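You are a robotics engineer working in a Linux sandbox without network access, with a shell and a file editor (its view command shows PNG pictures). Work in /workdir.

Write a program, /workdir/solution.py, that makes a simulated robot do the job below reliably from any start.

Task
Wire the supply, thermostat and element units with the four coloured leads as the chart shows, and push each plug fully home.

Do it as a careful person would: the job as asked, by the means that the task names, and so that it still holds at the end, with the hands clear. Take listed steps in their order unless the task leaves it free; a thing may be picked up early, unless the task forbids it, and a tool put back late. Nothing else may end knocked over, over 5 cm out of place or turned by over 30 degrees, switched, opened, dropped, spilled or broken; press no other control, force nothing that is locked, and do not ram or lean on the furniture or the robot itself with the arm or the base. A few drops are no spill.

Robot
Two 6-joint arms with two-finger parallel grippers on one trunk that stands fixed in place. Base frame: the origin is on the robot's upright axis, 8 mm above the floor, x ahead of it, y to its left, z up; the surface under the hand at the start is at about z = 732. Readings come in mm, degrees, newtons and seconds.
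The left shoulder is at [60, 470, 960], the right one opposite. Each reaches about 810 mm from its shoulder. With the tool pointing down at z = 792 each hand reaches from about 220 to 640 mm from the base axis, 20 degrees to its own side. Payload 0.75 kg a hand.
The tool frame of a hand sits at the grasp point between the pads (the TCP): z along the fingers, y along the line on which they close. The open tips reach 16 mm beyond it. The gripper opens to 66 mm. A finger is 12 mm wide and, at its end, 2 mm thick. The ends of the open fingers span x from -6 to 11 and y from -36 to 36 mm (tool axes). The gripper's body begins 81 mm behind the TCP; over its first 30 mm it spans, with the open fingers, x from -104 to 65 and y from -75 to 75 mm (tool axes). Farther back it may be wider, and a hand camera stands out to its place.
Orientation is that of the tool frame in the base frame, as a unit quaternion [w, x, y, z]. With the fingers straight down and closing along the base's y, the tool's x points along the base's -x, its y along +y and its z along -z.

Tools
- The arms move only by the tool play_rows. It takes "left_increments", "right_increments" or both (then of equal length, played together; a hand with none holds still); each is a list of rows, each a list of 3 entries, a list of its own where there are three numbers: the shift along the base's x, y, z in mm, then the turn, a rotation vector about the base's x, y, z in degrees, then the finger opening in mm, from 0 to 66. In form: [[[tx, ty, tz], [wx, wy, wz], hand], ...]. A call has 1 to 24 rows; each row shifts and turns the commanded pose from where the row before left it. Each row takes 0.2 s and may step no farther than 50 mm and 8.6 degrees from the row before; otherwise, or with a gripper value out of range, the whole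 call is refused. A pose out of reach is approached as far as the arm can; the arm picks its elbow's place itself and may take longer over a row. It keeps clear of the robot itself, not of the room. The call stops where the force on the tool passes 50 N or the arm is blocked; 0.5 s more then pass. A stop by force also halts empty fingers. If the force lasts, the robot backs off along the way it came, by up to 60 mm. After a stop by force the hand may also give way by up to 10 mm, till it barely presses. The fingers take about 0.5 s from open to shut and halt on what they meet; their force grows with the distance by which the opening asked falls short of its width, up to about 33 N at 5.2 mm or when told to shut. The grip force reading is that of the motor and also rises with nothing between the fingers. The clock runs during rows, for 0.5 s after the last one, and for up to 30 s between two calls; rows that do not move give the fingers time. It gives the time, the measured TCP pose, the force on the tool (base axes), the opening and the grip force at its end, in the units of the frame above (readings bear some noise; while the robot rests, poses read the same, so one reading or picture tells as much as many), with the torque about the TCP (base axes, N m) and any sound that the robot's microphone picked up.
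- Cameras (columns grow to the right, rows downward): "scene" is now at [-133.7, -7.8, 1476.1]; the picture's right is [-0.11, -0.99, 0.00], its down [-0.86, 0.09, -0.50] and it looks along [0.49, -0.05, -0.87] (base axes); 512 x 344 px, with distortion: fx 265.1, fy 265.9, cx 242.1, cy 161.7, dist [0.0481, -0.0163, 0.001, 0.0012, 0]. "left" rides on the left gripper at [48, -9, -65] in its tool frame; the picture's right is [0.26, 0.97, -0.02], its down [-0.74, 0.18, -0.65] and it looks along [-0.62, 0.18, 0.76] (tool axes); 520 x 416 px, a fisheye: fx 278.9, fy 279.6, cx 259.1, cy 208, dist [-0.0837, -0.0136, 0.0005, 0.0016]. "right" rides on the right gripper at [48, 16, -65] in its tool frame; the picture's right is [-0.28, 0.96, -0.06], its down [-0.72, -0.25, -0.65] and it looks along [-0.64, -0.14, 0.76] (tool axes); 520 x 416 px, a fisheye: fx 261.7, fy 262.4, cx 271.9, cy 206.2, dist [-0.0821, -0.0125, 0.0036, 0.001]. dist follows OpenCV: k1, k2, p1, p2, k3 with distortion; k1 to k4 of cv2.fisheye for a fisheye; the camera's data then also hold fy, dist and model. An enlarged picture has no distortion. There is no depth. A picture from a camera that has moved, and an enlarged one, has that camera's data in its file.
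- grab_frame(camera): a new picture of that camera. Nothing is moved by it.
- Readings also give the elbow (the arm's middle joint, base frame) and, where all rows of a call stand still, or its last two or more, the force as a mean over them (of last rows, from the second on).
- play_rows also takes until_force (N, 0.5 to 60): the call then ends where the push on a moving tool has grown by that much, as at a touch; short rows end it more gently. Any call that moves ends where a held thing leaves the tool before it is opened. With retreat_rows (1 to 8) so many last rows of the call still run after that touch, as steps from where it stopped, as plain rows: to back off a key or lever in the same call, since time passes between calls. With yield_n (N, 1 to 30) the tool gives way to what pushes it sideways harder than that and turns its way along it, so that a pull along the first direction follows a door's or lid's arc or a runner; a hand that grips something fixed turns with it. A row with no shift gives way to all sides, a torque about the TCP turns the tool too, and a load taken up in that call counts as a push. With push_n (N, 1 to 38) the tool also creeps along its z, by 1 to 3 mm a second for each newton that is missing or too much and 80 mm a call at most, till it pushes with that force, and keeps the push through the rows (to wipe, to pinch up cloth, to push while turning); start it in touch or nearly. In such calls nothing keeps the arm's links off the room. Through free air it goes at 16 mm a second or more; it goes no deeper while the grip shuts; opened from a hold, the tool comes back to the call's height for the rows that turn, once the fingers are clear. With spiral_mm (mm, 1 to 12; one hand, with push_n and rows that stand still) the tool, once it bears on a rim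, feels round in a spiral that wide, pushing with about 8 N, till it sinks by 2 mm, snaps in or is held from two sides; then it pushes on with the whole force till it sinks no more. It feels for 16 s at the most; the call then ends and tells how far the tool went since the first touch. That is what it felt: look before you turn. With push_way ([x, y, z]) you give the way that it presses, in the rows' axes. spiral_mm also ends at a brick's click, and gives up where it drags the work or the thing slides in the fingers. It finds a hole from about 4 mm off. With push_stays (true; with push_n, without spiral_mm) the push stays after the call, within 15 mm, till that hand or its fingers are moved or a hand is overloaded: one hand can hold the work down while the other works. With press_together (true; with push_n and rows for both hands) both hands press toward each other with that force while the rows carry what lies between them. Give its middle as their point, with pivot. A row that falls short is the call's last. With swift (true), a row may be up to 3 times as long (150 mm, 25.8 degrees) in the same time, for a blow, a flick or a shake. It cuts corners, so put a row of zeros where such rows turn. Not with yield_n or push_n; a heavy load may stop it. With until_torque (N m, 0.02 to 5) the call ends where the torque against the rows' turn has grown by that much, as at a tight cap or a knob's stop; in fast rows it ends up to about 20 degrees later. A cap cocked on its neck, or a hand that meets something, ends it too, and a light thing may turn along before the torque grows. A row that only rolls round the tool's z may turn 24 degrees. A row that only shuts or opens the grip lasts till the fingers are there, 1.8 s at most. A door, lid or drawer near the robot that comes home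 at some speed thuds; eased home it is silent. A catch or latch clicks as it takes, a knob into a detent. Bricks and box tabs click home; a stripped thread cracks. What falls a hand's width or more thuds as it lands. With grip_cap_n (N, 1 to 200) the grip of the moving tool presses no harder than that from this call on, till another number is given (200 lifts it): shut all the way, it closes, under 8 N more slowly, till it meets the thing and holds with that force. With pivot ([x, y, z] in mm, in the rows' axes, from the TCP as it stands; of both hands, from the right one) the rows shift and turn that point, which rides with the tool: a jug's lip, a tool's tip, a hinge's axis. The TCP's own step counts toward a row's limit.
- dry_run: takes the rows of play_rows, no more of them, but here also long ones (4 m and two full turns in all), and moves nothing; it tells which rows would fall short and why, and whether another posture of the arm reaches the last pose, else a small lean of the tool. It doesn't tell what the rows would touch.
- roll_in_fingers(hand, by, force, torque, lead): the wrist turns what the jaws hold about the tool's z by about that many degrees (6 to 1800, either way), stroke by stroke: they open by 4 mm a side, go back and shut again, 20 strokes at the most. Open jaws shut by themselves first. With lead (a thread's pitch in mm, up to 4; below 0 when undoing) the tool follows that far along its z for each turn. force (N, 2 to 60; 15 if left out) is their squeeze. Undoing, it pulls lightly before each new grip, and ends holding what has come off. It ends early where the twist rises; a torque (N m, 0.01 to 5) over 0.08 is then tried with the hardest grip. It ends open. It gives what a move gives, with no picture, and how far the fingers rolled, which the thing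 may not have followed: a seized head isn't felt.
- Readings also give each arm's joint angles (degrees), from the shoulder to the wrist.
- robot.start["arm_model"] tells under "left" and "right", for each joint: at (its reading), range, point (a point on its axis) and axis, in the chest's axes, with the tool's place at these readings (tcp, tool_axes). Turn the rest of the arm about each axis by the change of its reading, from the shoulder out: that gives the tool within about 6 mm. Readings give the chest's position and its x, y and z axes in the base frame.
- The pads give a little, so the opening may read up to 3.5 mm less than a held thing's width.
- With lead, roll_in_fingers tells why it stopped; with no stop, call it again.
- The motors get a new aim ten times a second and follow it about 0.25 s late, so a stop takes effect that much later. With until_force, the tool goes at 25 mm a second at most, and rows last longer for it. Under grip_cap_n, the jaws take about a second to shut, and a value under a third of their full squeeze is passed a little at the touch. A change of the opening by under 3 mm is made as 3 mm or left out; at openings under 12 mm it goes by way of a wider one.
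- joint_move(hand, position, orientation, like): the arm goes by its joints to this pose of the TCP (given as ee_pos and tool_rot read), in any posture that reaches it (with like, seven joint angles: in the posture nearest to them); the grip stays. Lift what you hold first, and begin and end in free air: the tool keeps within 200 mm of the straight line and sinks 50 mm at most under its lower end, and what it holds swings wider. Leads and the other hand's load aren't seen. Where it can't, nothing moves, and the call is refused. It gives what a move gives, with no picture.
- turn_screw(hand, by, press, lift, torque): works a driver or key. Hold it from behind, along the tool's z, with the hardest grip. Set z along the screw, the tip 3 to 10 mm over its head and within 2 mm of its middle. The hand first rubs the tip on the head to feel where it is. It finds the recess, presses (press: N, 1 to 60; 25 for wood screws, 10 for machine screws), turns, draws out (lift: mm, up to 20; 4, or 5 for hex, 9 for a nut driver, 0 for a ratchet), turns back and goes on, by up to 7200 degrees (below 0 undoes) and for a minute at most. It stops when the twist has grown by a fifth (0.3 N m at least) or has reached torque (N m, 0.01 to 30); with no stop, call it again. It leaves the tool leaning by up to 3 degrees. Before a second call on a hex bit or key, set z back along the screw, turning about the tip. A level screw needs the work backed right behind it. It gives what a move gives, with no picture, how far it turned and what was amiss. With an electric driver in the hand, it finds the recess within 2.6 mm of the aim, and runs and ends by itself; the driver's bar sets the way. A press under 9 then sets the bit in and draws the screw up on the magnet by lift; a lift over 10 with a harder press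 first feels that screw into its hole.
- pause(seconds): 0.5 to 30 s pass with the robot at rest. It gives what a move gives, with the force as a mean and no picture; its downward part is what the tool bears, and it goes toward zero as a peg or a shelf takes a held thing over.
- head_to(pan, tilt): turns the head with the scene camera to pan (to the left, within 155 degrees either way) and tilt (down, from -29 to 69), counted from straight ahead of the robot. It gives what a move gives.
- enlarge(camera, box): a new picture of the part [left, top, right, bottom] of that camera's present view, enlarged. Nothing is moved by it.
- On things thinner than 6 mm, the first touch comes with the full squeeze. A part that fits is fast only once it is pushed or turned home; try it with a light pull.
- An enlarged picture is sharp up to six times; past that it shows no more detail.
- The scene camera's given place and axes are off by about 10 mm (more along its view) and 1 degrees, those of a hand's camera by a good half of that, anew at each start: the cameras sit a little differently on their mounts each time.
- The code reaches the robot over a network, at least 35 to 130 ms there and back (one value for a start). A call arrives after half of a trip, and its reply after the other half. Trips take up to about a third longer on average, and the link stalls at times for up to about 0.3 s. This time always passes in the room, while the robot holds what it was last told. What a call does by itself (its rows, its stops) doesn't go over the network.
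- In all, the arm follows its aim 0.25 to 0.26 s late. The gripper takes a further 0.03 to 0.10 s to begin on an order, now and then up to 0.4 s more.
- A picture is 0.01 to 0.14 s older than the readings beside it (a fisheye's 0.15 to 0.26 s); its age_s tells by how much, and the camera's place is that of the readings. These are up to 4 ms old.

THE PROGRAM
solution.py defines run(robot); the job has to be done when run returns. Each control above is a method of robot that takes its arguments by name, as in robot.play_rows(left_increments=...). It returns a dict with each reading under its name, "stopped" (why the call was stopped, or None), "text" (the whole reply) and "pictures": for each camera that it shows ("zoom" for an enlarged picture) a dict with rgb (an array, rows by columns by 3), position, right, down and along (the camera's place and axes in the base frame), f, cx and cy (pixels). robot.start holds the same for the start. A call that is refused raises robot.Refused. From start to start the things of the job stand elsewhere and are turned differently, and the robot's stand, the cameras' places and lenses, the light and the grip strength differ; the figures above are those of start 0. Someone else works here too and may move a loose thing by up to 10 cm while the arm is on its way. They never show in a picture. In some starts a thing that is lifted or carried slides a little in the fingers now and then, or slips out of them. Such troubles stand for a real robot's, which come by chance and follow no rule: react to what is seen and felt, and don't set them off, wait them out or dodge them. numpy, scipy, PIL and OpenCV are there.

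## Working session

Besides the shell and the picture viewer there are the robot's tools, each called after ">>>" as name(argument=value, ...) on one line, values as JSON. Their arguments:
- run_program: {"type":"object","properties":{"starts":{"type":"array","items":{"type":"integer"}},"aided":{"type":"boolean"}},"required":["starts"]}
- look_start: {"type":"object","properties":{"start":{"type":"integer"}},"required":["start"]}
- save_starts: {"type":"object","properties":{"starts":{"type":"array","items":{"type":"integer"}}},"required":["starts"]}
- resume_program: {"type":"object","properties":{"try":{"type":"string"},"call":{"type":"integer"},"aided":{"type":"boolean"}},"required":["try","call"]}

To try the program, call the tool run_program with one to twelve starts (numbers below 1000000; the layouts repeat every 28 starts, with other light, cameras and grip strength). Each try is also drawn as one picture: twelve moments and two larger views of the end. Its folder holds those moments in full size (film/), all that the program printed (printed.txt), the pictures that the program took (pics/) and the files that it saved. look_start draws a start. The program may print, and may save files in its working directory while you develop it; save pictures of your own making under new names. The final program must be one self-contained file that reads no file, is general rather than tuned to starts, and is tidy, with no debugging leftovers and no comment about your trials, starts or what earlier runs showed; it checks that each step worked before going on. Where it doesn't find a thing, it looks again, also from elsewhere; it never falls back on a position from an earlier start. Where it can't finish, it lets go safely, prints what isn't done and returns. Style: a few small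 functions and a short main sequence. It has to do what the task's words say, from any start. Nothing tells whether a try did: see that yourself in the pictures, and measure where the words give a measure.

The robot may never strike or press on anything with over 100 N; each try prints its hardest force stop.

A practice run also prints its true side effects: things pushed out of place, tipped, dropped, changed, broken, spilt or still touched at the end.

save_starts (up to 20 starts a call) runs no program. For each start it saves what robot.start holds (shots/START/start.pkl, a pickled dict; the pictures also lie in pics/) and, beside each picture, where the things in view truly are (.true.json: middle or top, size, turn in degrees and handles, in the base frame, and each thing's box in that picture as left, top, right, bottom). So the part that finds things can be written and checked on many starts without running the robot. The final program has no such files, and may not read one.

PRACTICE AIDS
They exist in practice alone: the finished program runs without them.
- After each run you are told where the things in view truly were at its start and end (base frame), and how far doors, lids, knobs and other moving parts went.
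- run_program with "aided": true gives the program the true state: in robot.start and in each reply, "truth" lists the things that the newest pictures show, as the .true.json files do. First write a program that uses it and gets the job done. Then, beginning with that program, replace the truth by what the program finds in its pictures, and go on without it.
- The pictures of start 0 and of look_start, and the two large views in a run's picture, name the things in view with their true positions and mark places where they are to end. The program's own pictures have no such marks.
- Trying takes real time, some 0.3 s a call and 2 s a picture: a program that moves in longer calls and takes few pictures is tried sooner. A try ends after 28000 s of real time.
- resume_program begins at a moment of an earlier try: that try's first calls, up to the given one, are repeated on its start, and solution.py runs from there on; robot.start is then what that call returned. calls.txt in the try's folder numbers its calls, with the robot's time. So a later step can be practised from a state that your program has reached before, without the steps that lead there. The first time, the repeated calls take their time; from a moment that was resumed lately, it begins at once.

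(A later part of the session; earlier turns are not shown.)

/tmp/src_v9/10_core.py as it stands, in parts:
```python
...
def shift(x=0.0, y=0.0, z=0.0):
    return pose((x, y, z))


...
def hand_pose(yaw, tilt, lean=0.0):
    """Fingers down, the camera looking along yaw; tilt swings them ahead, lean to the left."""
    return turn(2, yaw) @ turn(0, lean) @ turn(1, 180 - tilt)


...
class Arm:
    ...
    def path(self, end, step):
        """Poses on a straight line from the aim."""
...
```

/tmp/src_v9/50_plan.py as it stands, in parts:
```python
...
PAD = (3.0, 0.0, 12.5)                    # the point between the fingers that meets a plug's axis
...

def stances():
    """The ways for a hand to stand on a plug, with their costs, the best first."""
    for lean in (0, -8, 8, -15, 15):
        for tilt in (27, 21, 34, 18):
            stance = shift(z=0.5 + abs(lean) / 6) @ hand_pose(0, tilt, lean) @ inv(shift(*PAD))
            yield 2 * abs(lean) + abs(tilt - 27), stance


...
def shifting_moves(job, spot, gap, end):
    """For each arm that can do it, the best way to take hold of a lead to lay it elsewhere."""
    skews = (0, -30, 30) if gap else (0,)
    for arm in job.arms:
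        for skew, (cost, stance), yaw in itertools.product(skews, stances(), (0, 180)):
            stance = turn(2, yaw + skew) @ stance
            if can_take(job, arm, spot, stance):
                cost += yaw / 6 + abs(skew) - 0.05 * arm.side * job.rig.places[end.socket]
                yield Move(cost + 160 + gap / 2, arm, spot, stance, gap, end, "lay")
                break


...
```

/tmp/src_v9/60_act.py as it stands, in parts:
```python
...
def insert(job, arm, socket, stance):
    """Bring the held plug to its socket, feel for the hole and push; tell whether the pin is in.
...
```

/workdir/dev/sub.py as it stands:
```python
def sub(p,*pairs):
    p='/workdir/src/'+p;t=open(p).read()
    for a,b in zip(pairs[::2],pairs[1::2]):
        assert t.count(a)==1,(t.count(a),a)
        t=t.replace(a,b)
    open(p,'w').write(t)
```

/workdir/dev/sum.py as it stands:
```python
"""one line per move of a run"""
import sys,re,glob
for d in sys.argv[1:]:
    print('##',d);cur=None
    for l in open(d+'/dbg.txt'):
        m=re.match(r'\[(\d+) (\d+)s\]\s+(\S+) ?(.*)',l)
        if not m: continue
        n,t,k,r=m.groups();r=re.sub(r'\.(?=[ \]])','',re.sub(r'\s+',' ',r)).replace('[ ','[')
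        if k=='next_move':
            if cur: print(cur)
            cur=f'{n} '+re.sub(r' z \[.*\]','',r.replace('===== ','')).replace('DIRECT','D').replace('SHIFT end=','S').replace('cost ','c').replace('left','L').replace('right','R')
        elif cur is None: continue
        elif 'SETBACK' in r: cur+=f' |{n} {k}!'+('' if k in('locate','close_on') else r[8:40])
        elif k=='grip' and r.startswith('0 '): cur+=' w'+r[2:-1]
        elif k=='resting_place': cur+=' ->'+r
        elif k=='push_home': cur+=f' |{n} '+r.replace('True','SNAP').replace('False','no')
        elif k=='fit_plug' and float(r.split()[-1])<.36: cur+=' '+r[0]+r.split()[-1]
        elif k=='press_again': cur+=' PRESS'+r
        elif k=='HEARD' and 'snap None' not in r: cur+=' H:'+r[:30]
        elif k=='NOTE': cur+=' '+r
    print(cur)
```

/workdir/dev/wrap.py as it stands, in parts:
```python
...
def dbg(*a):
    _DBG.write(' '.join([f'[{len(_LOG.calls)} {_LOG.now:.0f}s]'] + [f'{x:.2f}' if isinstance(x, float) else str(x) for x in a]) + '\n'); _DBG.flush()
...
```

>>> run_program(starts=[178,186,206,214,197,207,183,189,177,184,234,182])

```text
start 178: the program ran to its end; ended at 680 s after 576 calls; force stops 0; side effects: none; picture: runs/054_start178/film.png
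truly, at the start (base frame, mm): blue lead middle [258.0, 126.0, 741.0]; blue plug middle [307.0, 328.0, 745.0], turned -64.0 degrees; blue plug middle [270.0, -103.0, 745.0], turned -59.0 degrees; red lead middle [337.0, 101.0, 742.0]; red plug middle [383.0, 258.0, 745.0], turned -65.0 degrees; red plug middle [323.0, -63.0, 745.0], turned 57.0 degrees; green lead middle [365.0, 85.0, 747.0]; green plug middle [194.0, 205.0, 697.0], turned 76.0 degrees; green plug middle [496.0, -111.0, 745.0], turned -164.0 degrees; brown lead middle [439.0, -4.0, 741.0]; brown plug middle [400.0, 182.0, 745.0], turned -87.0 degrees; brown plug middle [407.0, -194.0, 745.0], turned -35.0 degrees
truly, at the end (base frame, mm): blue lead middle [411.0, 69.0, 765.0]; blue plug middle [507.0, 241.0, 783.0], turned 36.0 degrees; blue plug middle [505.0, -89.0, 783.0], turned -95.0 degrees; red lead middle [418.0, 13.0, 762.0]; red plug middle [506.0, 51.0, 783.0], turned 71.0 degrees; red plug middle [505.0, -44.0, 783.0], turned 130.0 degrees; green lead middle [424.0, 38.0, 772.0]; green plug middle [507.0, 197.0, 783.0], turned 97.0 degrees; green plug middle [504.0, -133.0, 783.0], turned -92.0 degrees; brown lead middle [427.0, 159.0, 769.0]; brown plug middle [508.0, 286.0, 783.0], turned 44.0 degrees; brown plug middle [506.0, 101.0, 783.0], turned -146.0 degrees
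All eight plugs are home.

start 186: the program ran to its end; ended at 617 s after 552 calls; force stops 0; side effects: none; picture: runs/054_start186/film.png
truly, at the start (base frame, mm): blue lead middle [236.0, -62.0, 739.0]; blue plug middle [195.0, 167.0, 743.0], turned 86.0 degrees; blue plug middle [259.0, -288.0, 743.0], turned -33.0 degrees; red lead middle [346.0, 46.0, 741.0]; red plug middle [344.0, 207.0, 743.0], turned -171.0 degrees; red plug middle [294.0, -105.0, 743.0], turned -109.0 degrees; green lead middle [307.0, 50.0, 739.0]; green plug middle [252.0, 289.0, 743.0], turned 1.0 degrees; green plug middle [362.0, -189.0, 743.0], turned 116.0 degrees; brown lead middle [444.0, 44.0, 739.0]; brown plug middle [377.0, 211.0, 743.0], turned -90.0 degrees; brown plug middle [381.0, -124.0, 743.0], turned -79.0 degrees; wiring chart middle [740.0, 29.0, 860.0], turned -85.0 degrees
truly, at the end (base frame, mm): blue lead middle [457.0, 47.0, 787.0]; blue plug middle [479.0, 192.0, 780.0], turned 94.0 degrees; blue plug middle [500.0, -137.0, 780.0], turned 96.0 degrees; red lead middle [405.0, -46.0, 760.0]; red plug middle [491.0, 4.0, 779.0], turned -84.0 degrees; red plug middle [497.0, -94.0, 779.0], turned 110.0 degrees; green lead middle [395.0, -22.0, 757.0]; green plug middle [481.0, 149.0, 779.0], turned -58.0 degrees; green plug middle [503.0, -180.0, 779.0], turned 137.0 degrees; brown lead middle [385.0, 136.0, 760.0]; brown plug middle [475.0, 235.0, 779.0], turned -64.0 degrees; brown plug middle [488.0, 52.0, 780.0], turned 86.0 degrees
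All eight plugs are home.

start 206: the program ran to its end; ended at 613 s after 551 calls; force stops 0; side effects: none; picture: runs/054_start206/film.png
truly, at the start (base frame, mm): blue lead middle [250.0, 126.0, 741.0]; blue plug middle [287.0, 334.0, 745.0], turned -10.0 degrees; blue plug middle [270.0, -103.0, 745.0], turned -57.0 degrees; red lead middle [334.0, 101.0, 742.0]; red plug middle [383.0, 256.0, 745.0], turned -79.0 degrees; red plug middle [323.0, -62.0, 745.0], turned 62.0 degrees; green lead middle [410.0, 93.0, 744.0]; green plug middle [220.0, 225.0, 747.0], turned 99.0 degrees; green plug middle [505.0, -119.0, 745.0], turned -171.0 degrees; brown lead middle [460.0, -1.0, 741.0]; brown plug middle [401.0, 178.0, 745.0], turned -78.0 degrees; brown plug middle [404.0, -161.0, 745.0], turned -83.0 degrees
truly, at the end (base frame, mm): blue lead middle [410.0, 75.0, 761.0]; blue plug middle [507.0, 241.0, 783.0], turned 170.0 degrees; blue plug middle [505.0, -89.0, 783.0], turned -94.0 degrees; red lead middle [414.0, 10.0, 768.0]; red plug middle [506.0, 51.0, 783.0], turned -34.0 degrees; red plug middle [505.0, -44.0, 783.0], turned 108.0 degrees; green lead middle [465.0, 50.0, 758.0]; green plug middle [507.0, 197.0, 783.0], turned -16.0 degrees; green plug middle [504.0, -133.0, 783.0], turned 125.0 degrees; brown lead middle [411.0, 194.0, 759.0]; brown plug middle [508.0, 286.0, 783.0], turned -87.0 degrees; brown plug middle [506.0, 101.0, 783.0], turned -129.0 degrees
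Trying again: stopped in row 3 (left hand): the held thing left the tool; the commanded pose is now the measured one.
All eight plugs are home.

start 214: the program ran to its end; ended at 633 s after 573 calls; force stops 0; side effects: none; picture: runs/054_start214/film.png
truly, at the start (base frame, mm): blue lead middle [235.0, -64.0, 738.0]; blue plug middle [198.0, 158.0, 743.0], turned 88.0 degrees; blue plug middle [256.0, -279.0, 743.0], turned -41.0 degrees; red lead middle [355.0, 41.0, 741.0]; red plug middle [336.0, 190.0, 743.0], turned -140.0 degrees; red plug middle [293.0, -103.0, 743.0], turned -107.0 degrees; green lead middle [307.0, 50.0, 739.0]; green plug middle [252.0, 289.0, 743.0], turned 15.0 degrees; green plug middle [362.0, -190.0, 743.0], turned -72.0 degrees; brown lead middle [444.0, 44.0, 739.0]; brown plug middle [377.0, 210.0, 743.0], turned -76.0 degrees; brown plug middle [382.0, -124.0, 743.0], turned -84.0 degrees
truly, at the end (base frame, mm): blue lead middle [463.0, 51.0, 784.0]; blue plug middle [479.0, 192.0, 779.0], turned 94.0 degrees; blue plug middle [500.0, -137.0, 780.0], turned 97.0 degrees; red lead middle [405.0, -46.0, 760.0]; red plug middle [491.0, 4.0, 779.0], turned -83.0 degrees; red plug middle [497.0, -94.0, 779.0], turned 148.0 degrees; green lead middle [396.0, -22.0, 757.0]; green plug middle [482.0, 149.0, 779.0], turned -25.0 degrees; green plug middle [503.0, -180.0, 779.0], turned -118.0 degrees; brown lead middle [390.0, 150.0, 760.0]; brown plug middle [476.0, 235.0, 779.0], turned 44.0 degrees; brown plug middle [488.0, 52.0, 779.0], turned -178.0 degrees
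All eight plugs are home.

start 197: the program ran to its end; ended at 679 s after 630 calls; force stops 0; side effects: none; picture: runs/054_start197/film.png
truly, at the start (base frame, mm): blue lead middle [228.0, -90.0, 744.0]; blue plug middle [218.0, 133.0, 748.0], turned -61.0 degrees; blue plug middle [247.0, -327.0, 748.0], turned -135.0 degrees; red lead middle [276.0, 19.0, 745.0]; red plug middle [300.0, 169.0, 748.0], turned -122.0 degrees; red plug middle [330.0, -132.0, 748.0], turned -146.0 degrees; green lead middle [453.0, 1.0, 745.0]; green plug middle [475.0, 238.0, 748.0], turned -4.0 degrees; green plug middle [431.0, -222.0, 748.0], turned -52.0 degrees; brown lead middle [405.0, -153.0, 744.0]; brown plug middle [448.0, 37.0, 748.0], turned -98.0 degrees; brown plug middle [362.0, -343.0, 748.0], turned -95.0 degrees; wiring chart middle [729.0, -156.0, 867.0], turned -86.0 degrees
truly, at the end (base frame, mm): blue lead middle [389.0, -55.0, 763.0]; blue plug middle [493.0, 111.0, 783.0], turned -88.0 degrees; blue plug middle [479.0, -218.0, 784.0], turned -31.0 degrees; red lead middle [392.0, -125.0, 769.0]; red plug middle [485.0, -77.0, 783.0], turned -99.0 degrees; red plug middle [480.0, -177.0, 783.0], turned -157.0 degrees; green lead middle [389.0, -87.0, 759.0]; green plug middle [491.0, 69.0, 783.0], turned -14.0 degrees; green plug middle [477.0, -260.0, 783.0], turned 161.0 degrees; brown lead middle [395.0, 65.0, 762.0]; brown plug middle [495.0, 153.0, 783.0], turned 34.0 degrees; brown plug middle [487.0, -30.0, 783.0], turned 136.0 degrees; burnt heating element middle [676.0, 513.0, 986.0], turned -92.0 degrees
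Trying again: stopped in row 4 (right hand): the held thing left the tool; the commanded pose is now the measured one.
All eight plugs are home.

start 207: the program ran to its end; ended at 557 s after 496 calls; force stops 0; side effects: none; picture: runs/054_start207/film.png
truly, at the start (base frame, mm): blue lead middle [295.0, 18.0, 736.0]; blue plug middle [190.0, 221.0, 740.0], turned 3.0 degrees; blue plug middle [318.0, -217.0, 740.0], turned -85.0 degrees; red lead middle [343.0, -3.0, 736.0]; red plug middle [317.0, 152.0, 740.0], turned -32.0 degrees; red plug middle [277.0, -133.0, 740.0], turned -143.0 degrees; green lead middle [404.0, 39.0, 737.0]; green plug middle [357.0, 273.0, 740.0], turned 107.0 degrees; green plug middle [504.0, -161.0, 740.0], turned 28.0 degrees; brown lead middle [389.0, 127.0, 737.0]; brown plug middle [308.0, 303.0, 740.0], turned -45.0 degrees; brown plug middle [417.0, -60.0, 740.0], turned -100.0 degrees
truly, at the end (base frame, mm): blue lead middle [404.0, 11.0, 755.0]; blue plug middle [485.0, 188.0, 776.0], turned 91.0 degrees; blue plug middle [514.0, -140.0, 776.0], turned 179.0 degrees; red lead middle [416.0, -58.0, 758.0]; red plug middle [501.0, 0.0, 776.0], turned -90.0 degrees; red plug middle [510.0, -97.0, 776.0], turned 150.0 degrees; green lead middle [419.0, -37.0, 752.0]; green plug middle [489.0, 145.0, 776.0], turned 41.0 degrees; green plug middle [516.0, -183.0, 776.0], turned -143.0 degrees; brown lead middle [393.0, 129.0, 757.0]; brown plug middle [482.0, 231.0, 776.0], turned 46.0 degrees; brown plug middle [498.0, 48.0, 776.0], turned 98.0 degrees
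All eight plugs are home.

start 183: the program ran to its end; ended at 556 s after 492 calls; force stops 0; side effects: none; picture: runs/054_start183/film.png
truly, at the start (base frame, mm): blue lead middle [272.0, 44.0, 747.0]; blue plug middle [232.0, 275.0, 751.0], turned -39.0 degrees; blue plug middle [204.0, -170.0, 751.0], turned -94.0 degrees; red lead middle [361.0, 98.0, 747.0]; red plug middle [321.0, 251.0, 751.0], turned -97.0 degrees; red plug middle [318.0, -56.0, 751.0], turned -130.0 degrees; green lead middle [412.0, 51.0, 747.0]; green plug middle [442.0, 287.0, 751.0], turned -55.0 degrees; green plug middle [415.0, -194.0, 751.0], turned -80.0 degrees; brown lead middle [465.0, 7.0, 747.0]; brown plug middle [457.0, 180.0, 751.0], turned -70.0 degrees; brown plug middle [436.0, -147.0, 751.0], turned -68.0 degrees
truly, at the end (base frame, mm): blue lead middle [423.0, 21.0, 784.0]; blue plug middle [480.0, 204.0, 789.0], turned -160.0 degrees; blue plug middle [475.0, -126.0, 788.0], turned 93.0 degrees; red lead middle [385.0, -31.0, 774.0]; red plug middle [477.0, 14.0, 788.0], turned -88.0 degrees; red plug middle [476.0, -82.0, 788.0], turned 90.0 degrees; green lead middle [380.0, -4.0, 763.0]; green plug middle [479.0, 159.0, 788.0], turned 84.0 degrees; green plug middle [475.0, -171.0, 788.0], turned 96.0 degrees; brown lead middle [389.0, 142.0, 773.0]; brown plug middle [480.0, 248.0, 788.0], turned 145.0 degrees; brown plug middle [478.0, 64.0, 788.0], turned 78.0 degrees
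All eight plugs are home.

start 189: the program ran to its end; ended at 588 s after 533 calls; force stops 0; side effects: none; picture: runs/054_start189/film.png
truly, at the start (base frame, mm): blue lead middle [255.0, -90.0, 740.0]; blue plug middle [277.0, 151.0, 744.0], turned -59.0 degrees; blue plug middle [185.0, -318.0, 744.0], turned 60.0 degrees; red lead middle [352.0, -123.0, 743.0]; red plug middle [416.0, 26.0, 744.0], turned -36.0 degrees; red plug middle [273.0, -260.0, 744.0], turned -170.0 degrees; green lead middle [458.0, -50.0, 740.0]; green plug middle [480.0, 193.0, 744.0], turned 31.0 degrees; green plug middle [430.0, -290.0, 744.0], turned -143.0 degrees; brown lead middle [357.0, 8.0, 740.0]; brown plug middle [377.0, 201.0, 744.0], turned -68.0 degrees; brown plug middle [361.0, -187.0, 744.0], turned 106.0 degrees
truly, at the end (base frame, mm): blue lead middle [390.0, -31.0, 761.0]; blue plug middle [504.0, 125.0, 779.0], turned -95.0 degrees; blue plug middle [471.0, -203.0, 779.0], turned -97.0 degrees; red lead middle [394.0, -95.0, 760.0]; red plug middle [485.0, -63.0, 779.0], turned -36.0 degrees; red plug middle [475.0, -161.0, 779.0], turned 95.0 degrees; green lead middle [390.0, -70.0, 757.0]; green plug middle [500.0, 83.0, 779.0], turned 80.0 degrees; green plug middle [467.0, -246.0, 779.0], turned 88.0 degrees; brown lead middle [403.0, 85.0, 759.0]; brown plug middle [508.0, 167.0, 779.0], turned -51.0 degrees; brown plug middle [490.0, -16.0, 779.0], turned 86.0 degrees
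All eight plugs are home.

start 177: the program ran to its end; ended at 605 s after 541 calls; force stops 0; side effects: none; picture: runs/054_start177/film.png
truly, at the start (base frame, mm): blue lead middle [404.0, 70.0, 746.0]; blue plug middle [279.0, 266.0, 749.0], turned -81.0 degrees; blue plug middle [476.0, -160.0, 749.0], turned -75.0 degrees; red lead middle [263.0, 73.0, 746.0]; red plug middle [243.0, 234.0, 749.0], turned -59.0 degrees; red plug middle [287.0, -90.0, 749.0], turned -180.0 degrees; green lead middle [321.0, 57.0, 746.0]; green plug middle [401.0, 277.0, 749.0], turned -133.0 degrees; green plug middle [328.0, -184.0, 749.0], turned -143.0 degrees; brown lead middle [424.0, -22.0, 746.0]; brown plug middle [470.0, 167.0, 749.0], turned -126.0 degrees; brown plug middle [403.0, -212.0, 749.0], turned -66.0 degrees; wiring chart middle [735.0, -10.0, 881.0], turned -93.0 degrees
truly, at the end (base frame, mm): blue lead middle [424.0, 10.0, 757.0]; blue plug middle [517.0, 179.0, 785.0], turned 63.0 degrees; blue plug middle [509.0, -151.0, 785.0], turned 91.0 degrees; red lead middle [422.0, -58.0, 768.0]; red plug middle [512.0, -9.0, 785.0], turned 93.0 degrees; red plug middle [510.0, -108.0, 785.0], turned -98.0 degrees; green lead middle [417.0, -24.0, 762.0]; green plug middle [516.0, 137.0, 785.0], turned -47.0 degrees; green plug middle [508.0, -193.0, 785.0], turned 125.0 degrees; brown lead middle [427.0, 152.0, 779.0]; brown plug middle [518.0, 222.0, 785.0], turned -91.0 degrees; brown plug middle [514.0, 38.0, 785.0], turned -91.0 degrees
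All eight plugs are home.

start 184: the program ran to its end; ended at 629 s after 610 calls; force stops 1, the hardest at 50 N; side effects: none; picture: runs/054_start184/film.png
truly, at the start (base frame, mm): blue lead middle [253.0, 45.0, 736.0]; blue plug middle [287.0, 253.0, 741.0], turned 24.0 degrees; blue plug middle [222.0, -173.0, 740.0], turned -133.0 degrees; red lead middle [330.0, 19.0, 736.0]; red plug middle [338.0, 184.0, 742.0], turned 169.0 degrees; red plug middle [334.0, -146.0, 740.0], turned 4.0 degrees; green lead middle [398.0, -34.0, 736.0]; green plug middle [377.0, 191.0, 740.0], turned -119.0 degrees; green plug middle [407.0, -259.0, 740.0], turned 51.0 degrees; brown lead middle [448.0, -91.0, 736.0]; brown plug middle [481.0, 91.0, 740.0], turned -63.0 degrees; brown plug middle [436.0, -281.0, 740.0], turned -97.0 degrees
truly, at the end (base frame, mm): blue lead middle [396.0, -39.0, 758.0]; blue plug middle [510.0, 113.0, 776.0], turned -91.0 degrees; blue plug middle [470.0, -215.0, 776.0], turned -87.0 degrees; red lead middle [392.0, -111.0, 759.0]; red plug middle [487.0, -74.0, 776.0], turned -93.0 degrees; red plug middle [475.0, -172.0, 776.0], turned 105.0 degrees; green lead middle [389.0, -82.0, 753.0]; green plug middle [505.0, 70.0, 776.0], turned -20.0 degrees; green plug middle [464.0, -257.0, 776.0], turned 54.0 degrees; brown lead middle [409.0, 81.0, 754.0]; brown plug middle [515.0, 155.0, 776.0], turned 79.0 degrees; brown plug middle [493.0, -27.0, 776.0], turned -99.0 degrees
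All eight plugs are home.

start 234: the program ran to its end; ended at 719 s after 597 calls; force stops 0; side effects: none; picture: runs/054_start234/film.png
truly, at the start (base frame, mm): blue lead middle [259.0, 126.0, 741.0]; blue plug middle [307.0, 328.0, 745.0], turned -73.0 degrees; blue plug middle [270.0, -103.0, 745.0], turned -59.0 degrees; red lead middle [335.0, 101.0, 742.0]; red plug middle [384.0, 257.0, 745.0], turned -61.0 degrees; red plug middle [325.0, -62.0, 745.0], turned 63.0 degrees; green lead middle [376.0, 80.0, 746.0]; green plug middle [194.0, 195.0, 705.0], turned 80.0 degrees; green plug middle [501.0, -115.0, 745.0], turned -167.0 degrees; brown lead middle [449.0, 11.0, 741.0]; brown plug middle [394.0, 192.0, 745.0], turned -86.0 degrees; brown plug middle [406.0, -162.0, 745.0], turned -79.0 degrees
truly, at the end (base frame, mm): blue lead middle [412.0, 71.0, 757.0]; blue plug middle [507.0, 241.0, 783.0], turned 77.0 degrees; blue plug middle [505.0, -89.0, 783.0], turned 105.0 degrees; red lead middle [426.0, -25.0, 769.0]; red plug middle [506.0, 51.0, 783.0], turned 88.0 degrees; red plug middle [505.0, -44.0, 783.0], turned -95.0 degrees; green lead middle [431.0, 55.0, 766.0]; green plug middle [507.0, 196.0, 783.0], turned 81.0 degrees; green plug middle [504.0, -133.0, 783.0], turned 25.0 degrees; brown lead middle [423.0, 166.0, 761.0]; brown plug middle [508.0, 286.0, 783.0], turned -87.0 degrees; brown plug middle [506.0, 101.0, 783.0], turned -118.0 degrees
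All eight plugs are home.

start 182: the program ran to its end; ended at 555 s after 487 calls; force stops 0; side effects: none; picture: runs/054_start182/film.png
truly, at the start (base frame, mm): blue lead middle [277.0, 1.0, 735.0]; blue plug middle [260.0, 241.0, 738.0], turned -43.0 degrees; blue plug middle [254.0, -230.0, 738.0], turned -34.0 degrees; red lead middle [306.0, 5.0, 736.0]; red plug middle [295.0, 168.0, 738.0], turned 23.0 degrees; red plug middle [270.0, -152.0, 739.0], turned -114.0 degrees; green lead middle [445.0, -32.0, 735.0]; green plug middle [348.0, 192.0, 738.0], turned 177.0 degrees; green plug middle [503.0, -265.0, 738.0], turned -42.0 degrees; brown lead middle [421.0, 76.0, 735.0]; brown plug middle [404.0, 269.0, 738.0], turned -153.0 degrees; brown plug middle [405.0, -116.0, 738.0], turned -94.0 degrees; wiring chart middle [712.0, 93.0, 859.0], turned -80.0 degrees
truly, at the end (base frame, mm): blue lead middle [400.0, -19.0, 751.0]; blue plug middle [487.0, 153.0, 774.0], turned -69.0 degrees; blue plug middle [506.0, -176.0, 774.0], turned 106.0 degrees; red lead middle [410.0, -87.0, 761.0]; red plug middle [498.0, -35.0, 774.0], turned 92.0 degrees; red plug middle [503.0, -135.0, 774.0], turned 135.0 degrees; green lead middle [404.0, -61.0, 750.0]; green plug middle [489.0, 111.0, 774.0], turned 62.0 degrees; green plug middle [508.0, -218.0, 774.0], turned 126.0 degrees; brown lead middle [396.0, 93.0, 751.0]; brown plug middle [485.0, 195.0, 774.0], turned -77.0 degrees; brown plug middle [495.0, 12.0, 774.0], turned 142.0 degrees; burnt heating element middle [629.0, 571.0, 972.0], turned -87.0 degrees
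All eight plugs are home.
```

```bash
cd /workdir; python3 dev/sum.py runs/054_start{178,186,206,214,197,184,234} | cut -c1-200
```

```text
## runs/054_start178
81 green 2 L S38? [256 178 746 151] c173 w0.8 ->[395 317 746 -144]
103 green 7 L S0 [477 56 746 -100] c239 w13.9 w14.1 ->[391 37 746 119]
133 brown 0 L D [404 173 746 125] c484 w12.8 |170 SNAP [0.98 -1.09 -0.99]
178 brown 3 L D [406 -21 746 -85] c0 w12.6 |213 SNAP [-0.88 -0.23 1.18]
222 red 5 R D [318 -51 746 -80] c520 w12.8 |259 SNAP [1.2 0 -0.75]
269 red 4 L S62 [381 131 746 82] c192 w2.3 ->[402 143 746 59]
293 red 4 L D [366 194 746 125] c30 w12.8 |329 SNAP [-0.45 -0.36 0.33]
339 blue 6 R D [273 -98 746 -100] c623 w13.7 w13.4 |384 SNAP [-0.22 -0.59 -0.27]
394 blue 1 L D [278 289 746 100] c0 w12.8 |421 no [-16.36 -0.06 -1.07] |442 SNAP [-0.9 0.25 -0.04]
452 green 2 L D [310 269 746 170] c627 w12.8 |489 SNAP [-0.53 0.25 0.11]
499 green 7 R S38 [401 87 746 -165] c246 w0.8 ->[279 57 746 -31]
522 green 7 R D [310 38 746 170] c62 w18.3 w18.3 |568 SNAP [1 0.78 0.07]
## runs/054_start186
74 green 7 R D [360 -184 738 -75] c535 w12.2 |111 SNAP [1.06 0.66 -1.05]
119 green 2 L D [277 192 738 100] c0 w12.2 |153 SNAP [-1.21 0.25 -0.27]
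162 red 5 R D [314 -107 738 -100] c518 w12.2 |189 no [-13.41 0.87 -0.59] |211 SNAP [0.62 -0.05 -0.12]
220 red 4 L D [359 142 738 95] c8 w12.2 |256 SNAP [-0.46 -0.25 -0.85]
266 blue 6 R D [263 -283 738 -110] c630 w12.2 |301 SNAP [1.45 -0.06 -0.8 ]
311 blue 1 R S38? [257 -138 738 178] c187 w1.4
339 blue 1 L D [282 -113 738 -115] c0 w12.2 |366 no [-14.49 -1.82 -1.59] |390 SNAP [0.54 0.21 0.34]
400 brown 0 L S0 [387 200 738 135] c646 w12.2 ->[343 255 738 93]
423 brown 0 L D [344 256 738 95] c501 w12.2 |459 SNAP [0.82 0.32 -0.15]
469 brown 3 L S158 [362 76 738 -91] c238 w2.2 ->[302 273 738 -76]
493 brown 3 L D [333 121 738 -55] c6 w12.2 |521 no [-13.37 -1.36 -0.89] |544 SNAP [1.2 -0.19 -0.59]
## runs/054_start206
77 green 7 L S146? [480 15 745 -73] c279 w0.0 ->[312 57 745 -45]
98 green 7 L S158? [474 31 745 -73] c325 w3.0 ->[312 77 745 -48] H:None stopped in row 3 (left ha |110 carry!stopped in row 3 (left hand): th
116 green 7 L S158 [472 46 745 -76] c365 w0.0 ->[312 77 745 -44]
137 brown 0 L D [406 168 745 120] c478 w14.0 w13.5 |172 no [-16.74 0.11 -0.94] |194 SNAP [-0.16 0.1 1.08]
202 brown 3 L D [419 -19 745 -80] c48 w13.0 |236 SNAP [-0.01 -0.42 -0.76]
245 green 7 R S38 [482 -92 745 -65] c325 w3.0 ->[411 -71 745 -61]
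268 green 7 R D [430 -118 745 -80] c426 w13.0 |302 SNAP [-0.32 0.15 -0.36]
312 green 2 L D [283 224 745 180] c77 w13.0 |349 SNAP [-2.03 0.32 0.27]
359 red 5 R D [322 -55 745 -85] c539 w13.0 |397 SNAP [0.46 0.08 0.32]
407 red 4 L D [353 188 745 110] c24 w13.0 |442 SNAP [-1.33 -0.5 0.07]
452 blue 6 R D [272 -97 745 -105] c635 w14.0 w13.5 |496 SNAP [0.13 -0.68 -0.17]
506 blue 1 L D [282 285 745 95] c0 w13.0 |543 SNAP [0.64 0.13 -0.31]
## runs/054_start214
83 green 7 R D [359 -181 739 -75] c536 w12.2 |118 SNAP [1.65 0.24 -1.49]
126 green 2 L D [279 195 739 100] c0 w12.2 |153 no [-16.28 -0.13 -1.16] |177 SNAP [0.65 -1.2 0.73]
186 red 5 R D [298 -105 739 -105] c553 w12.2 |213 no [-13.93 0.54 -0.29] |236 SNAP [0.76 -0.27 0.26]
245 red 4 L D [355 145 739 95] c8 w12.2 |279 SNAP [0.11 -0.54 0.04]
289 blue 6 R D [260 -275 739 -115] c631 w12.6 |316 no [-14.08 2.49 -2.74] |330 no [-14.51 1.57 -2.16] |352 SNAP [0.62 0.1 0.08]
362 blue 1 R S38? [253 -121 739 174] c187 w1.4 s0.34 s0.33
390 blue 1 L D [297 -92 739 -100] c0 w12.2 |425 SNAP [-0.82 0.16 0.21] s0.35 s0.35
435 brown 0 L S0 [386 204 739 135] c647 w12.2 ->[324 236 739 93] s0.35 s0.35
458 brown 0 L D [324 237 739 95] c493 w12.2 |493 SNAP [-0.56 0.08 0.17] s0.35 s0.35
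503 brown 3 L S182? [363 81 739 -95] c250 w2.4 ->[385 220 739 -88] s0.35 s0.35
527 brown 3 L D [345 70 739 -65] c26 w12.2 |565 SNAP [-0.27 0.02 -0.24] s0.30 s0.33
## runs/054_start197
74 green 2 L S38 [476 197 747 98] c233 w2.7 ->[397 160 747 58]
95 green 7 R D [414 -236 747 -85] c422 w11.9 |129 SNAP [-0.79 -0.13 0.09]
137 brown 0 R S0 [440 33 747 80] c220 w13.6 w12.3 ->[371 34 747 58]
169 green 2 L S0 [429 154 747 105] c224 w11.9 ->[374 114 747 88]
191 green 2 L D [377 118 747 90] c0 w12.0 |225 SNAP [-0.79 0.18 -0.43]
234 brown 0 L D [367 35 747 65] c532 w12.0 |268 SNAP [-0.71 0.62 -0.31]
277 brown 3 L S38 [328 -77 747 -69] c178 w2.8 ->[389 -54 747 -62]
300 brown 3 R D [404 -85 747 -55] c0 w11.9 |337 SNAP [-0.14 0.47 -0.82]
347 red 5 R D [322 -121 747 -65] c557 w11.9 |380 SNAP [-0.76 -0.44 0.16]
390 red 4 R D [301 39 747 90] c0 w11.9 |425 SNAP [0.38 0.12 0.07]
435 blue 1 R S218? [221 -73 747 126] c917 w2.5 ->[364 -146 747 117] H:None stopped in row 4 (right h |449 carry!stopped in row 4 (right hand): t
458 blue 1 L D [245 79 747 100] c641 w13.4 w13.2 |495 no [-11.05 0.78 -0.35] |510 no [-11.13 0.83 -0.08] |524 no [-16.04 -2.66 -0.71] |539 no [-11.07 1.32 -0.45] |562 SNAP [0.25 0.06 1.25]
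572 blue 6 R D [273 -273 747 -100] c7 w11.9 |599 no [-14.61 0.45 -0.78] |622 SNAP [-0.03 -0.16 0.26]
## runs/054_start184
82 brown 0 L D [477 80 742 55] c382 w13.0 w13.6 |118 no [-16.82 -1.47 -2.37] |132 no [-13.62 -0.17 -1.54] |147 no [-12.84 -1.17 0.45] |162 no [-12.27 1.14 -0.37] |177 no [-11.62 1.85 -2.65] |192 no [-
248 brown 3 R D [452 -142 742 -55] c24 w12.2 |283 SNAP [0.63 -0.32 -0.74]
292 green 2 L D [374 181 742 60] c485 w12.2 |325 SNAP [1.37 -0.08 0.09]
334 green 7 R D [416 -266 742 -75] c16 w12.7 |369 SNAP [0.23 0.49 0.01]
379 red 5 R D [331 -139 742 -85] c541 w12.1 |413 SNAP [0.37 -0.31 -0.25]
423 red 4 R D [341 74 742 90] c0 w12.1 |456 SNAP [1.06 0.02 0.26]
466 blue 1 L D [291 244 742 115] c659 w12.9 w13.6 |510 SNAP [-0.81 0.36 1.64]
520 blue 6 L S62? [254 -22 742 -135] c199 w2.2 ->[364 22 742 -148]
544 blue 6 R D [265 -119 742 -105] c16 w13.2 w12.9 |580 no [-14.08 0.5 -0.09] |602 SNAP [1.73 -0.37 -0.47]
## runs/054_start234
76 green 2 L S38? [256 172 746 156] c173 w1.5 ->[395 316 746 -142]
98 green 7 L S266 [489 313 746 -45] c303 w2.0 ->[375 336 746 -69]
119 green 7 L S0 [476 88 746 -65] c240 w13.0 ->[391 16 746 -31]
140 brown 0 L D [398 183 746 125] c478 w13.5 w13.5 |182 SNAP [0.2 0.3 -0.54]
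190 brown 3 L D [411 -32 746 -85] c0 w12.8 |222 SNAP [-0.45 -0.23 0.3 ]
231 red 5 R D [321 -54 746 -85] c519 w12.8 |258 no [-15.65 1.15 -1.32] |279 SNAP [-0.22 0.68 -0.02]
289 red 4 R S182 [402 24 746 123] c256 w1.5 ->[409 -105 746 94]
312 red 4 R D [275 5 746 165] c65 w12.8 |350 SNAP [0.23 -0.19 -0.33] s0.34
360 blue 6 R D [268 -100 746 -85] c634 w13.0 |396 SNAP [0.91 0.46 0.03] s0.34
406 blue 1 L D [264 276 746 100] c16 w13.0 |433 no [-15.84 0.09 -1.15] |447 no [-16.23 -1.22 -1.09] |468 SNAP [-0.76 -0.37 0.3 ] s0.34
478 green 2 L D [284 368 746 -170] c664 w16.5 w13.0 |523 SNAP [-1.31 -0.26 0.51] s0.34
533 green 7 L S74 [423 32 746 -113] c296 w2.5 ->[312 117 746 -61] s0.33
556 green 7 R D [327 29 746 -65] c36 w12.8 |589 SNAP [0.12 0.05 0.3 ] s0.34
```

```bash
cd /workdir && awk -F'[][ ]' '$2>=77 && $2<=135' runs/054_start206/dbg.txt | cut -c1-150; awk -F'[][ ]' '$2>=435 && $2<=450' runs/054_start197/dbg.txt | cut -c1-150; awk -F'[][ ]' '$2>=82 && $2<=247' runs/054_start184/dbg.txt | grep -v adv | cut -c1-150; grep -o "calibrate .*" runs/054_start{206,197,184}/dbg.txt | cut -c1-120; cat dev/t23.py
```

```text
[77 78s] next_move ===== green 7 left SHIFT end=146? [480.  15. 745. -73.] z [ 0.36  0.24 -0.9 ] cost 279
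[80 85s] locate [ 0.86  2.63 -1.82  0.    0.    0.02]
[82 88s]    adv 0.00 [ 3.1  -1.06  3.69 -0.35 -0.31  0.19] [ 3.5 -2.2  4.7] 
[83 88s]    adv 0.00 [ 1.71 -0.75  1.59 -0.43 -0.24  0.16] [ 2.6 -3.   3.2] 
[84 89s]    adv 0.00 [ 1.01 -0.44  1.19 -0.41 -0.4   0.19] [ 2.4 -1.9  4.2] 
[85 90s]    adv 0.00 [ 0.32 -0.43  0.29 -0.43 -0.24  0.17] [ 1.8 -3.2  4.8] 
[86 90s]    adv 0.00 [ 0.02 -0.23  0.29 -0.43 -0.24  0.17] [ 1.8 -2.5  3.8] 
[87 91s]    adv 0.00 [-0.58  0.37 -0.01 -0.27 -0.22  0.2 ] [ 0.2 -0.6  4.2] 
[88 92s]    grip 0 0.00
[88 92s] close_on [ 0.03 -0.62 -0.   -0.68 -0.35  0.24] 0.00
[88 92s] resting_place [312.  57. 745. -45.]
[92 100s] carry 0.0 [-1.48  2.09  4.14]
[93 102s]    grip 18.00 18.00
[98 109s] next_move ===== green 7 left SHIFT end=158? [474.  31. 745. -73.] z [ 0.36  0.24 -0.9 ] cost 325
[101 116s] locate [ 0.7   2.69 -1.82  0.    0.    1.31]
[103 118s]    adv 0.00 [-0.07  2.94 -1.52  0.11  0.38  0.13] [-7.9 10.2  5.4] 
[104 119s]    adv 0.00 [-0.27  1.44 -0.52  0.02  0.45  0.11] [-9.1 10.8  4.1] 
[105 120s]    adv 0.00 [ 0.23  1.04 -0.72  0.11  0.38  0.13] [-9.6 10.3  4.3] 
[106 120s]    adv 0.00 [0.93 0.24 0.68 0.02 0.45 0.11] [-7.3  8.2  4.3] 
[107 121s]    adv 0.00 [ 0.43 -0.55  0.78  0.04  0.29  0.13] [-8.   7.9  4.6] 
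[108 122s]    adv 0.00 [ 0.13 -0.46  0.18  0.2   0.47  0.04] [-8.6  8.7  5. ] 
[109 123s]    grip 0 3.00
[109 123s] close_on [ 0.33 -0.25 -0.72  0.14  0.38  0.05] 3.02
[109 123s] resting_place [312.  77. 745. -48.]
[110 124s]   HEARD None stopped in row 3 (left hand): the held thing left the tool; the commanded pose is now the measured one
[110 124s] carry SETBACK stopped in row 3 (left hand): the held thing left the tool; the commanded pose is now the measured one
[111 126s]    grip 18.00 18.00
[116 133s] next_move ===== green 7 left SHIFT end=158 [472.  46. 745. -76.] z [ 0.36  0.24 -0.9 ] cost 365
[119 140s] locate [ 0.56  2.64 -1.82  0.    0.   -0.  ]
[121 142s]    adv 0.00 [-0.63  2.41 -1.78  0.24  0.39  0.32] [-7.5  8.   4.8] 
[122 143s]    adv 0.00 [-1.23  1.51 -1.29  0.33  0.32  0.35] [-9.8 10.   4.7] 
[123 144s]    adv 0.00 [ 0.77 -0.69 -0.48  0.17  0.27  0.25] [-9.2 11.3  2.9] 
[124 144s]    adv 0.00 [ 0.37 -0.69  1.02  0.26  0.2   0.28] [-6.9  8.1  4.1] 
[125 145s]    adv 0.00 [ 0.57 -0.49  1.12  0.26  0.2   0.28] [-7.4  8.3  5.5] 
[126 146s]    adv 0.00 [ 0.88 -0.88  1.62  0.12  0.03  0.28] [-4.9  6.7  4.7] 
[127 147s]    grip 0 0.00
[127 147s] close_on [ 1.68 -1.78  2.22 -0.12 -0.23  0.37] 0.00
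[127 147s] resting_place [312.  77. 745. -44.]
[131 155s] carry 0.0 [ 0.54 -2.85  4.23]
[132 156s]    grip 18.00 18.00
[435 483s] next_move ===== blue 1 right SHIFT end=218? [221. -73. 747. 126.] z [ 0.45  0.23 -0.86] cost 917
[438 491s] locate [-1.4  -1.75 -1.4   0.    0.   -0.46]
[440 493s]    adv 0.00 [-0.59 -0.96 -0.53 -0.05  0.15  0.33] [-3.6 -5.7  4.1] 
[441 494s]    adv 0.00 [-1.16 -0.85 -0.45 -0.15  0.2   0.34] [-4.3 -9.1  4.6] 
[442 495s]    adv 0.00 [-0.82 -0.44  0.04 -0.16  0.22  0.29] [-5.4 -8.1  5.3] 
[443 496s]    adv 0.00 [-0.49 -0.14  0.63 -0.16  0.21  0.28] [-5.3 -7.7  5.2] 
[444 496s]    adv 0.00 [ 0.03  0.56  0.52 -0.26  0.24  0.35] [-5.3 -8.   4.6] 
[445 497s]    adv 0.00 [ 0.59  1.65  1.01 -0.04  0.12  0.38] [-4.7 -6.1  5.4] 
[446 498s]    grip 0 2.50
[446 498s] close_on [ 0.8   1.75  0.61 -0.04  0.12  0.38] 2.68
[446 498s] resting_place [ 364. -146.  747.  117.]
[449 504s]   HEARD None stopped in row 4 (right hand): the held thing left the tool; the commanded pose is now the measured one
[449 504s] carry SETBACK stopped in row 4 (right hand): the held thing left the tool; the commanded pose is now the measured one
[450 506s]    grip 18.00 18.10
[82 82s] next_move ===== brown 0 left DIRECT [477.  80. 742.  55.] z [ 0.45 -0.23 -0.86] cost 382
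[85 88s] fit_plug left [ 0.74  0.8  -0.32 -1.67  0.18  1.48] 0.50
[85 88s] locate [0.74 0.8  0.   0.   0.   1.47]
[93 96s]    grip 0 13.00
[93 96s] close_on [ 1.15 -0.43  1.02 -0.86 -0.84  0.26] 13.68
[94 97s]    grip 25.00 25.10
[102 105s]    grip 0 13.60
[102 105s] close_on [ 0.92 -0.71  1.04 -0.85 -0.84 -0.16] 14.32
[106 113s] carry 13.5 [ 0.47 -0.46  4.11]
[107 113s] fit_plug left [ 0.73  0.64 -2.69  2.8   2.53  1.33] 0.36
[118 122s] push_home False [-16.82  -1.47  -2.37]
[121 124s] fit_plug left [ 1.44  0.43 -0.93  3.04 -1.57  1.63] 0.38
[132 134s] push_home False [-13.62  -0.17  -1.54]
[135 136s] fit_plug left [ 1.07  0.55 -0.96  1.35 -2.17  1.61] 0.38
[147 146s] push_home False [-12.84  -1.17   0.45]
[150 148s] fit_plug left [ 0.59  0.81 -0.48  1.71 -0.93  1.46] 0.40
[162 158s] push_home False [-12.27   1.14  -0.37]
[165 161s] fit_plug left [ 0.66  0.62 -0.16  0.85 -1.5   1.26] 0.40
[177 171s] push_home False [-11.62   1.85  -2.65]
[180 173s] fit_plug left [ 0.07  0.5  -0.45  0.94 -0.3   1.18] 0.41
[192 183s] push_home False [-11.74  -0.35  -2.16]
[195 186s] fit_plug left [-0.12  0.65  0.31  1.02 -0.32  1.21] 0.42
[217 204s]   HEARD None stopped in row 1 (left hand): the force on the tool passed its limit at 50 N (the readings are from after the stop); the comma
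[217 204s] push_home False [-0.4  -1.35 -1.14]
[219 206s]    grip 30 29.60
[223 212s] fit_plug scene [-3.13 -0.48 -0.04 14.38 -0.27  0.98] 0.44
[232 223s]    grip 0 15.80
[232 223s] close_on [ 0.59  0.56 -0.77  0.21  0.42  0.24] 16.63
[239 228s]   HEARD snap None
[240 229s] push_home True [ 1.2  -1.16 -1.03]
[241 230s] press_again 0
[242 232s]    grip 30 30.20
[246 238s] fit_plug scene [ 0.79 -0.45 -0.02  4.42 -0.39 -0.21] 0.43
runs/054_start206/dbg.txt:calibrate [511.99  74.71 782.86  -0.64 164.83   0.99] [-2.79 -1.56 11.61  0.37 -0.3  -0.28] [-
runs/054_start197/dbg.txt:calibrate [487.82 -50.24 782.46  -2.15 164.79   0.93] [ 1.07  2.29 -2.89 -0.59  0.27 -0.42] [ 
runs/054_start184/dbg.txt:calibrate [495.56 -55.45 777.5   -7.23 165.1    0.95] [ -1.1   -2.3  -19.22   0.75  -0.34   1.
from t17 import *
ims=[];labs=[]
for i in sys.argv[1:]:
    r=rec(i);p=rpic(r);rig=Rig(r['rig']);colour=WIRING[r['socket']];span=np.arange(-55,56)
    grid=apply(r['spot'],lattice(span,span,-4 if r['end'] else 0))
    plan=Plan(grid,table_colours(p,rig,grid),tuned(r['palette'],colour,p,r['spot']))
    a=p.sample(p.rgb,apply(r['spot'],lattice(np.arange(-55,56,.5),np.arange(-55,56,.5),0)))[::-1,::-1,::-1]
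    ims.append(np.hstack([a,cv2.resize(draw(plan),a.shape[:2],interpolation=0)]));labs.append(i+colour)
cv2.imwrite('view/m.png',montage(ims,4,370,labels=labs))
```

```bash
cd /workdir && cat > dev/t54.py <<'E'
"""cord grips: width by lean"""
import re,glob,numpy as np,collections
S=collections.defaultdict(list)
for d in sorted(glob.glob('runs/03[79]_start*')+glob.glob('runs/04[12]_start*')+glob.glob('runs/05?_start*')):
    try: t=open(d+'/dbg.txt').read();s=float(re.search(r'calibrate \[([^\]]*)',t).group(1).split()[-1])
    except Exception: continue
    if '050_start140' in d: continue
    for b in re.split(r'(?=\[\d+ \d+s\] next_move)',t)[1:]:
        m=re.search(r'SHIFT end=(\d+)\S* \[[^\]]*\] z \[([^\]]*)',b);w=re.search(r'close_on \[([^\]]*)\] ([\d.]+)',b);l=re.search(r'locate \[([^\]]*)',b)
        if not m or not w or not l or int(m.group(1)) in (0,999): continue
        z=np.array(m.group(2).split(),float);dz=float(l.group(1).split()[2])
        S[(abs(z[0]),abs(z[1]),z[2])].append(f"{float(w.group(2)):.1f}"+('^' if dz>0 else '')+('S' if 'left the tool' in b or 'slipped' in b else '')+('n' if d>'runs/053' else ''))
for k in sorted(S): print(np.array(k),*S[k])
E
python3 dev/t54.py
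```

```text
[ 0.19  0.39 -0.9 ] 3.0
[ 0.28  0.43 -0.86] 2.6 2.7 0.0n
[ 0.31  0.   -0.95] 2.5n
[ 0.31  0.18 -0.93] 2.1
[ 0.31  0.25 -0.92] 2.3 3.2 2.7
[ 0.33  0.33 -0.88] 2.8 2.7 2.6 3.0
[ 0.36  0.   -0.93] 1.6 1.5n
[ 0.36  0.13 -0.92] 2.9 2.3
[ 0.36  0.24 -0.9 ] 3.1 2.5 2.2 2.6 3.1 0.0 2.3 0.0 2.1 2.8 2.7 2.7 0.0n 2.4n 2.7n 0.0n 3.0Sn 0.0n 3.0n
[ 0.39  0.23 -0.89] 2.5 2.3 2.4 2.3 2.2 2.9n
[ 0.43  0.38 -0.82] 2.3 2.2
[ 0.45  0.   -0.89] 1.9 2.5 1.8^ 1.9 3.0S 2.5 2.3 1.2 2.1 1.6 1.9 1.5 1.9 2.8 2.2 2.1 2.5 2.0 2.0^ 3.6 2.8 2.8 3.1 1.1^ 0.0^ 2.9 2.2 3.2 2.3 1.1 2.8 2.4 2.7 3.0 2.8 2.3 2.0 2.8 1.2 2.4 2.4 1.6^ 1.8 1.2 2.5 2.6 2.3 2.6 1.0 2.5 2.4 2.8 2.5 1.3 2.6 0.9 2.3 2.0 2.0 2.5 1.0 3.0 2.3 1.5 2.6 2.8 1.6n 0.8n 2.3n 2.3n 1.5n 2.3n 2.3n 3.0n 2.0n 2.1n 2.5n 1.5n 2.5n 1.5n 2.0n
[ 0.45  0.12 -0.88] 2.4 2.2 2.5 2.2 2.8 3.1 2.7 2.5n
[ 0.45  0.23 -0.86] 0.0 0.0 2.8 2.8 2.3n 2.7Sn
[ 0.56  0.   -0.83] 2.2 2.1 0.8n 2.2n
```

```bash
cd /workdir && python3 - <<'E'
import sys;sys.path.insert(0,'dev')
from sub import sub
sub('50_plan.py','''def stances():
    """The ways for a hand to stand on a plug, with their costs, the best first."""
    for lean in (0, -8, 8, -15, 15):
        for tilt in (27, 21, 34, 18):
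            stance = shift(z=0.5 + abs(lean) / 6) @ hand_pose(0, tilt, lean) @ inv(shift(*PAD))
''','''def stances(on_cord=False):
    """The ways for a hand to stand on a plug or a cord, with their costs, the best first."""
    for lean in (0, -8, 8, -15, 15):
        height = 0.5 + abs(lean) / (30 if on_cord else 6)
        for tilt in (27, 21, 34, 18):
            stance = shift(z=height) @ hand_pose(0, tilt, lean) @ inv(shift(*PAD))
''','itertools.product(skews, stances(), (0, 180))','itertools.product(skews, stances(gap > 0), (0, 180))')
E
awk 'length>100' src/*.py; python3 dev/build.py; rm -rf /tmp/src_v10; cp -r src /tmp/src_v10
```

```text
1445 lines
```

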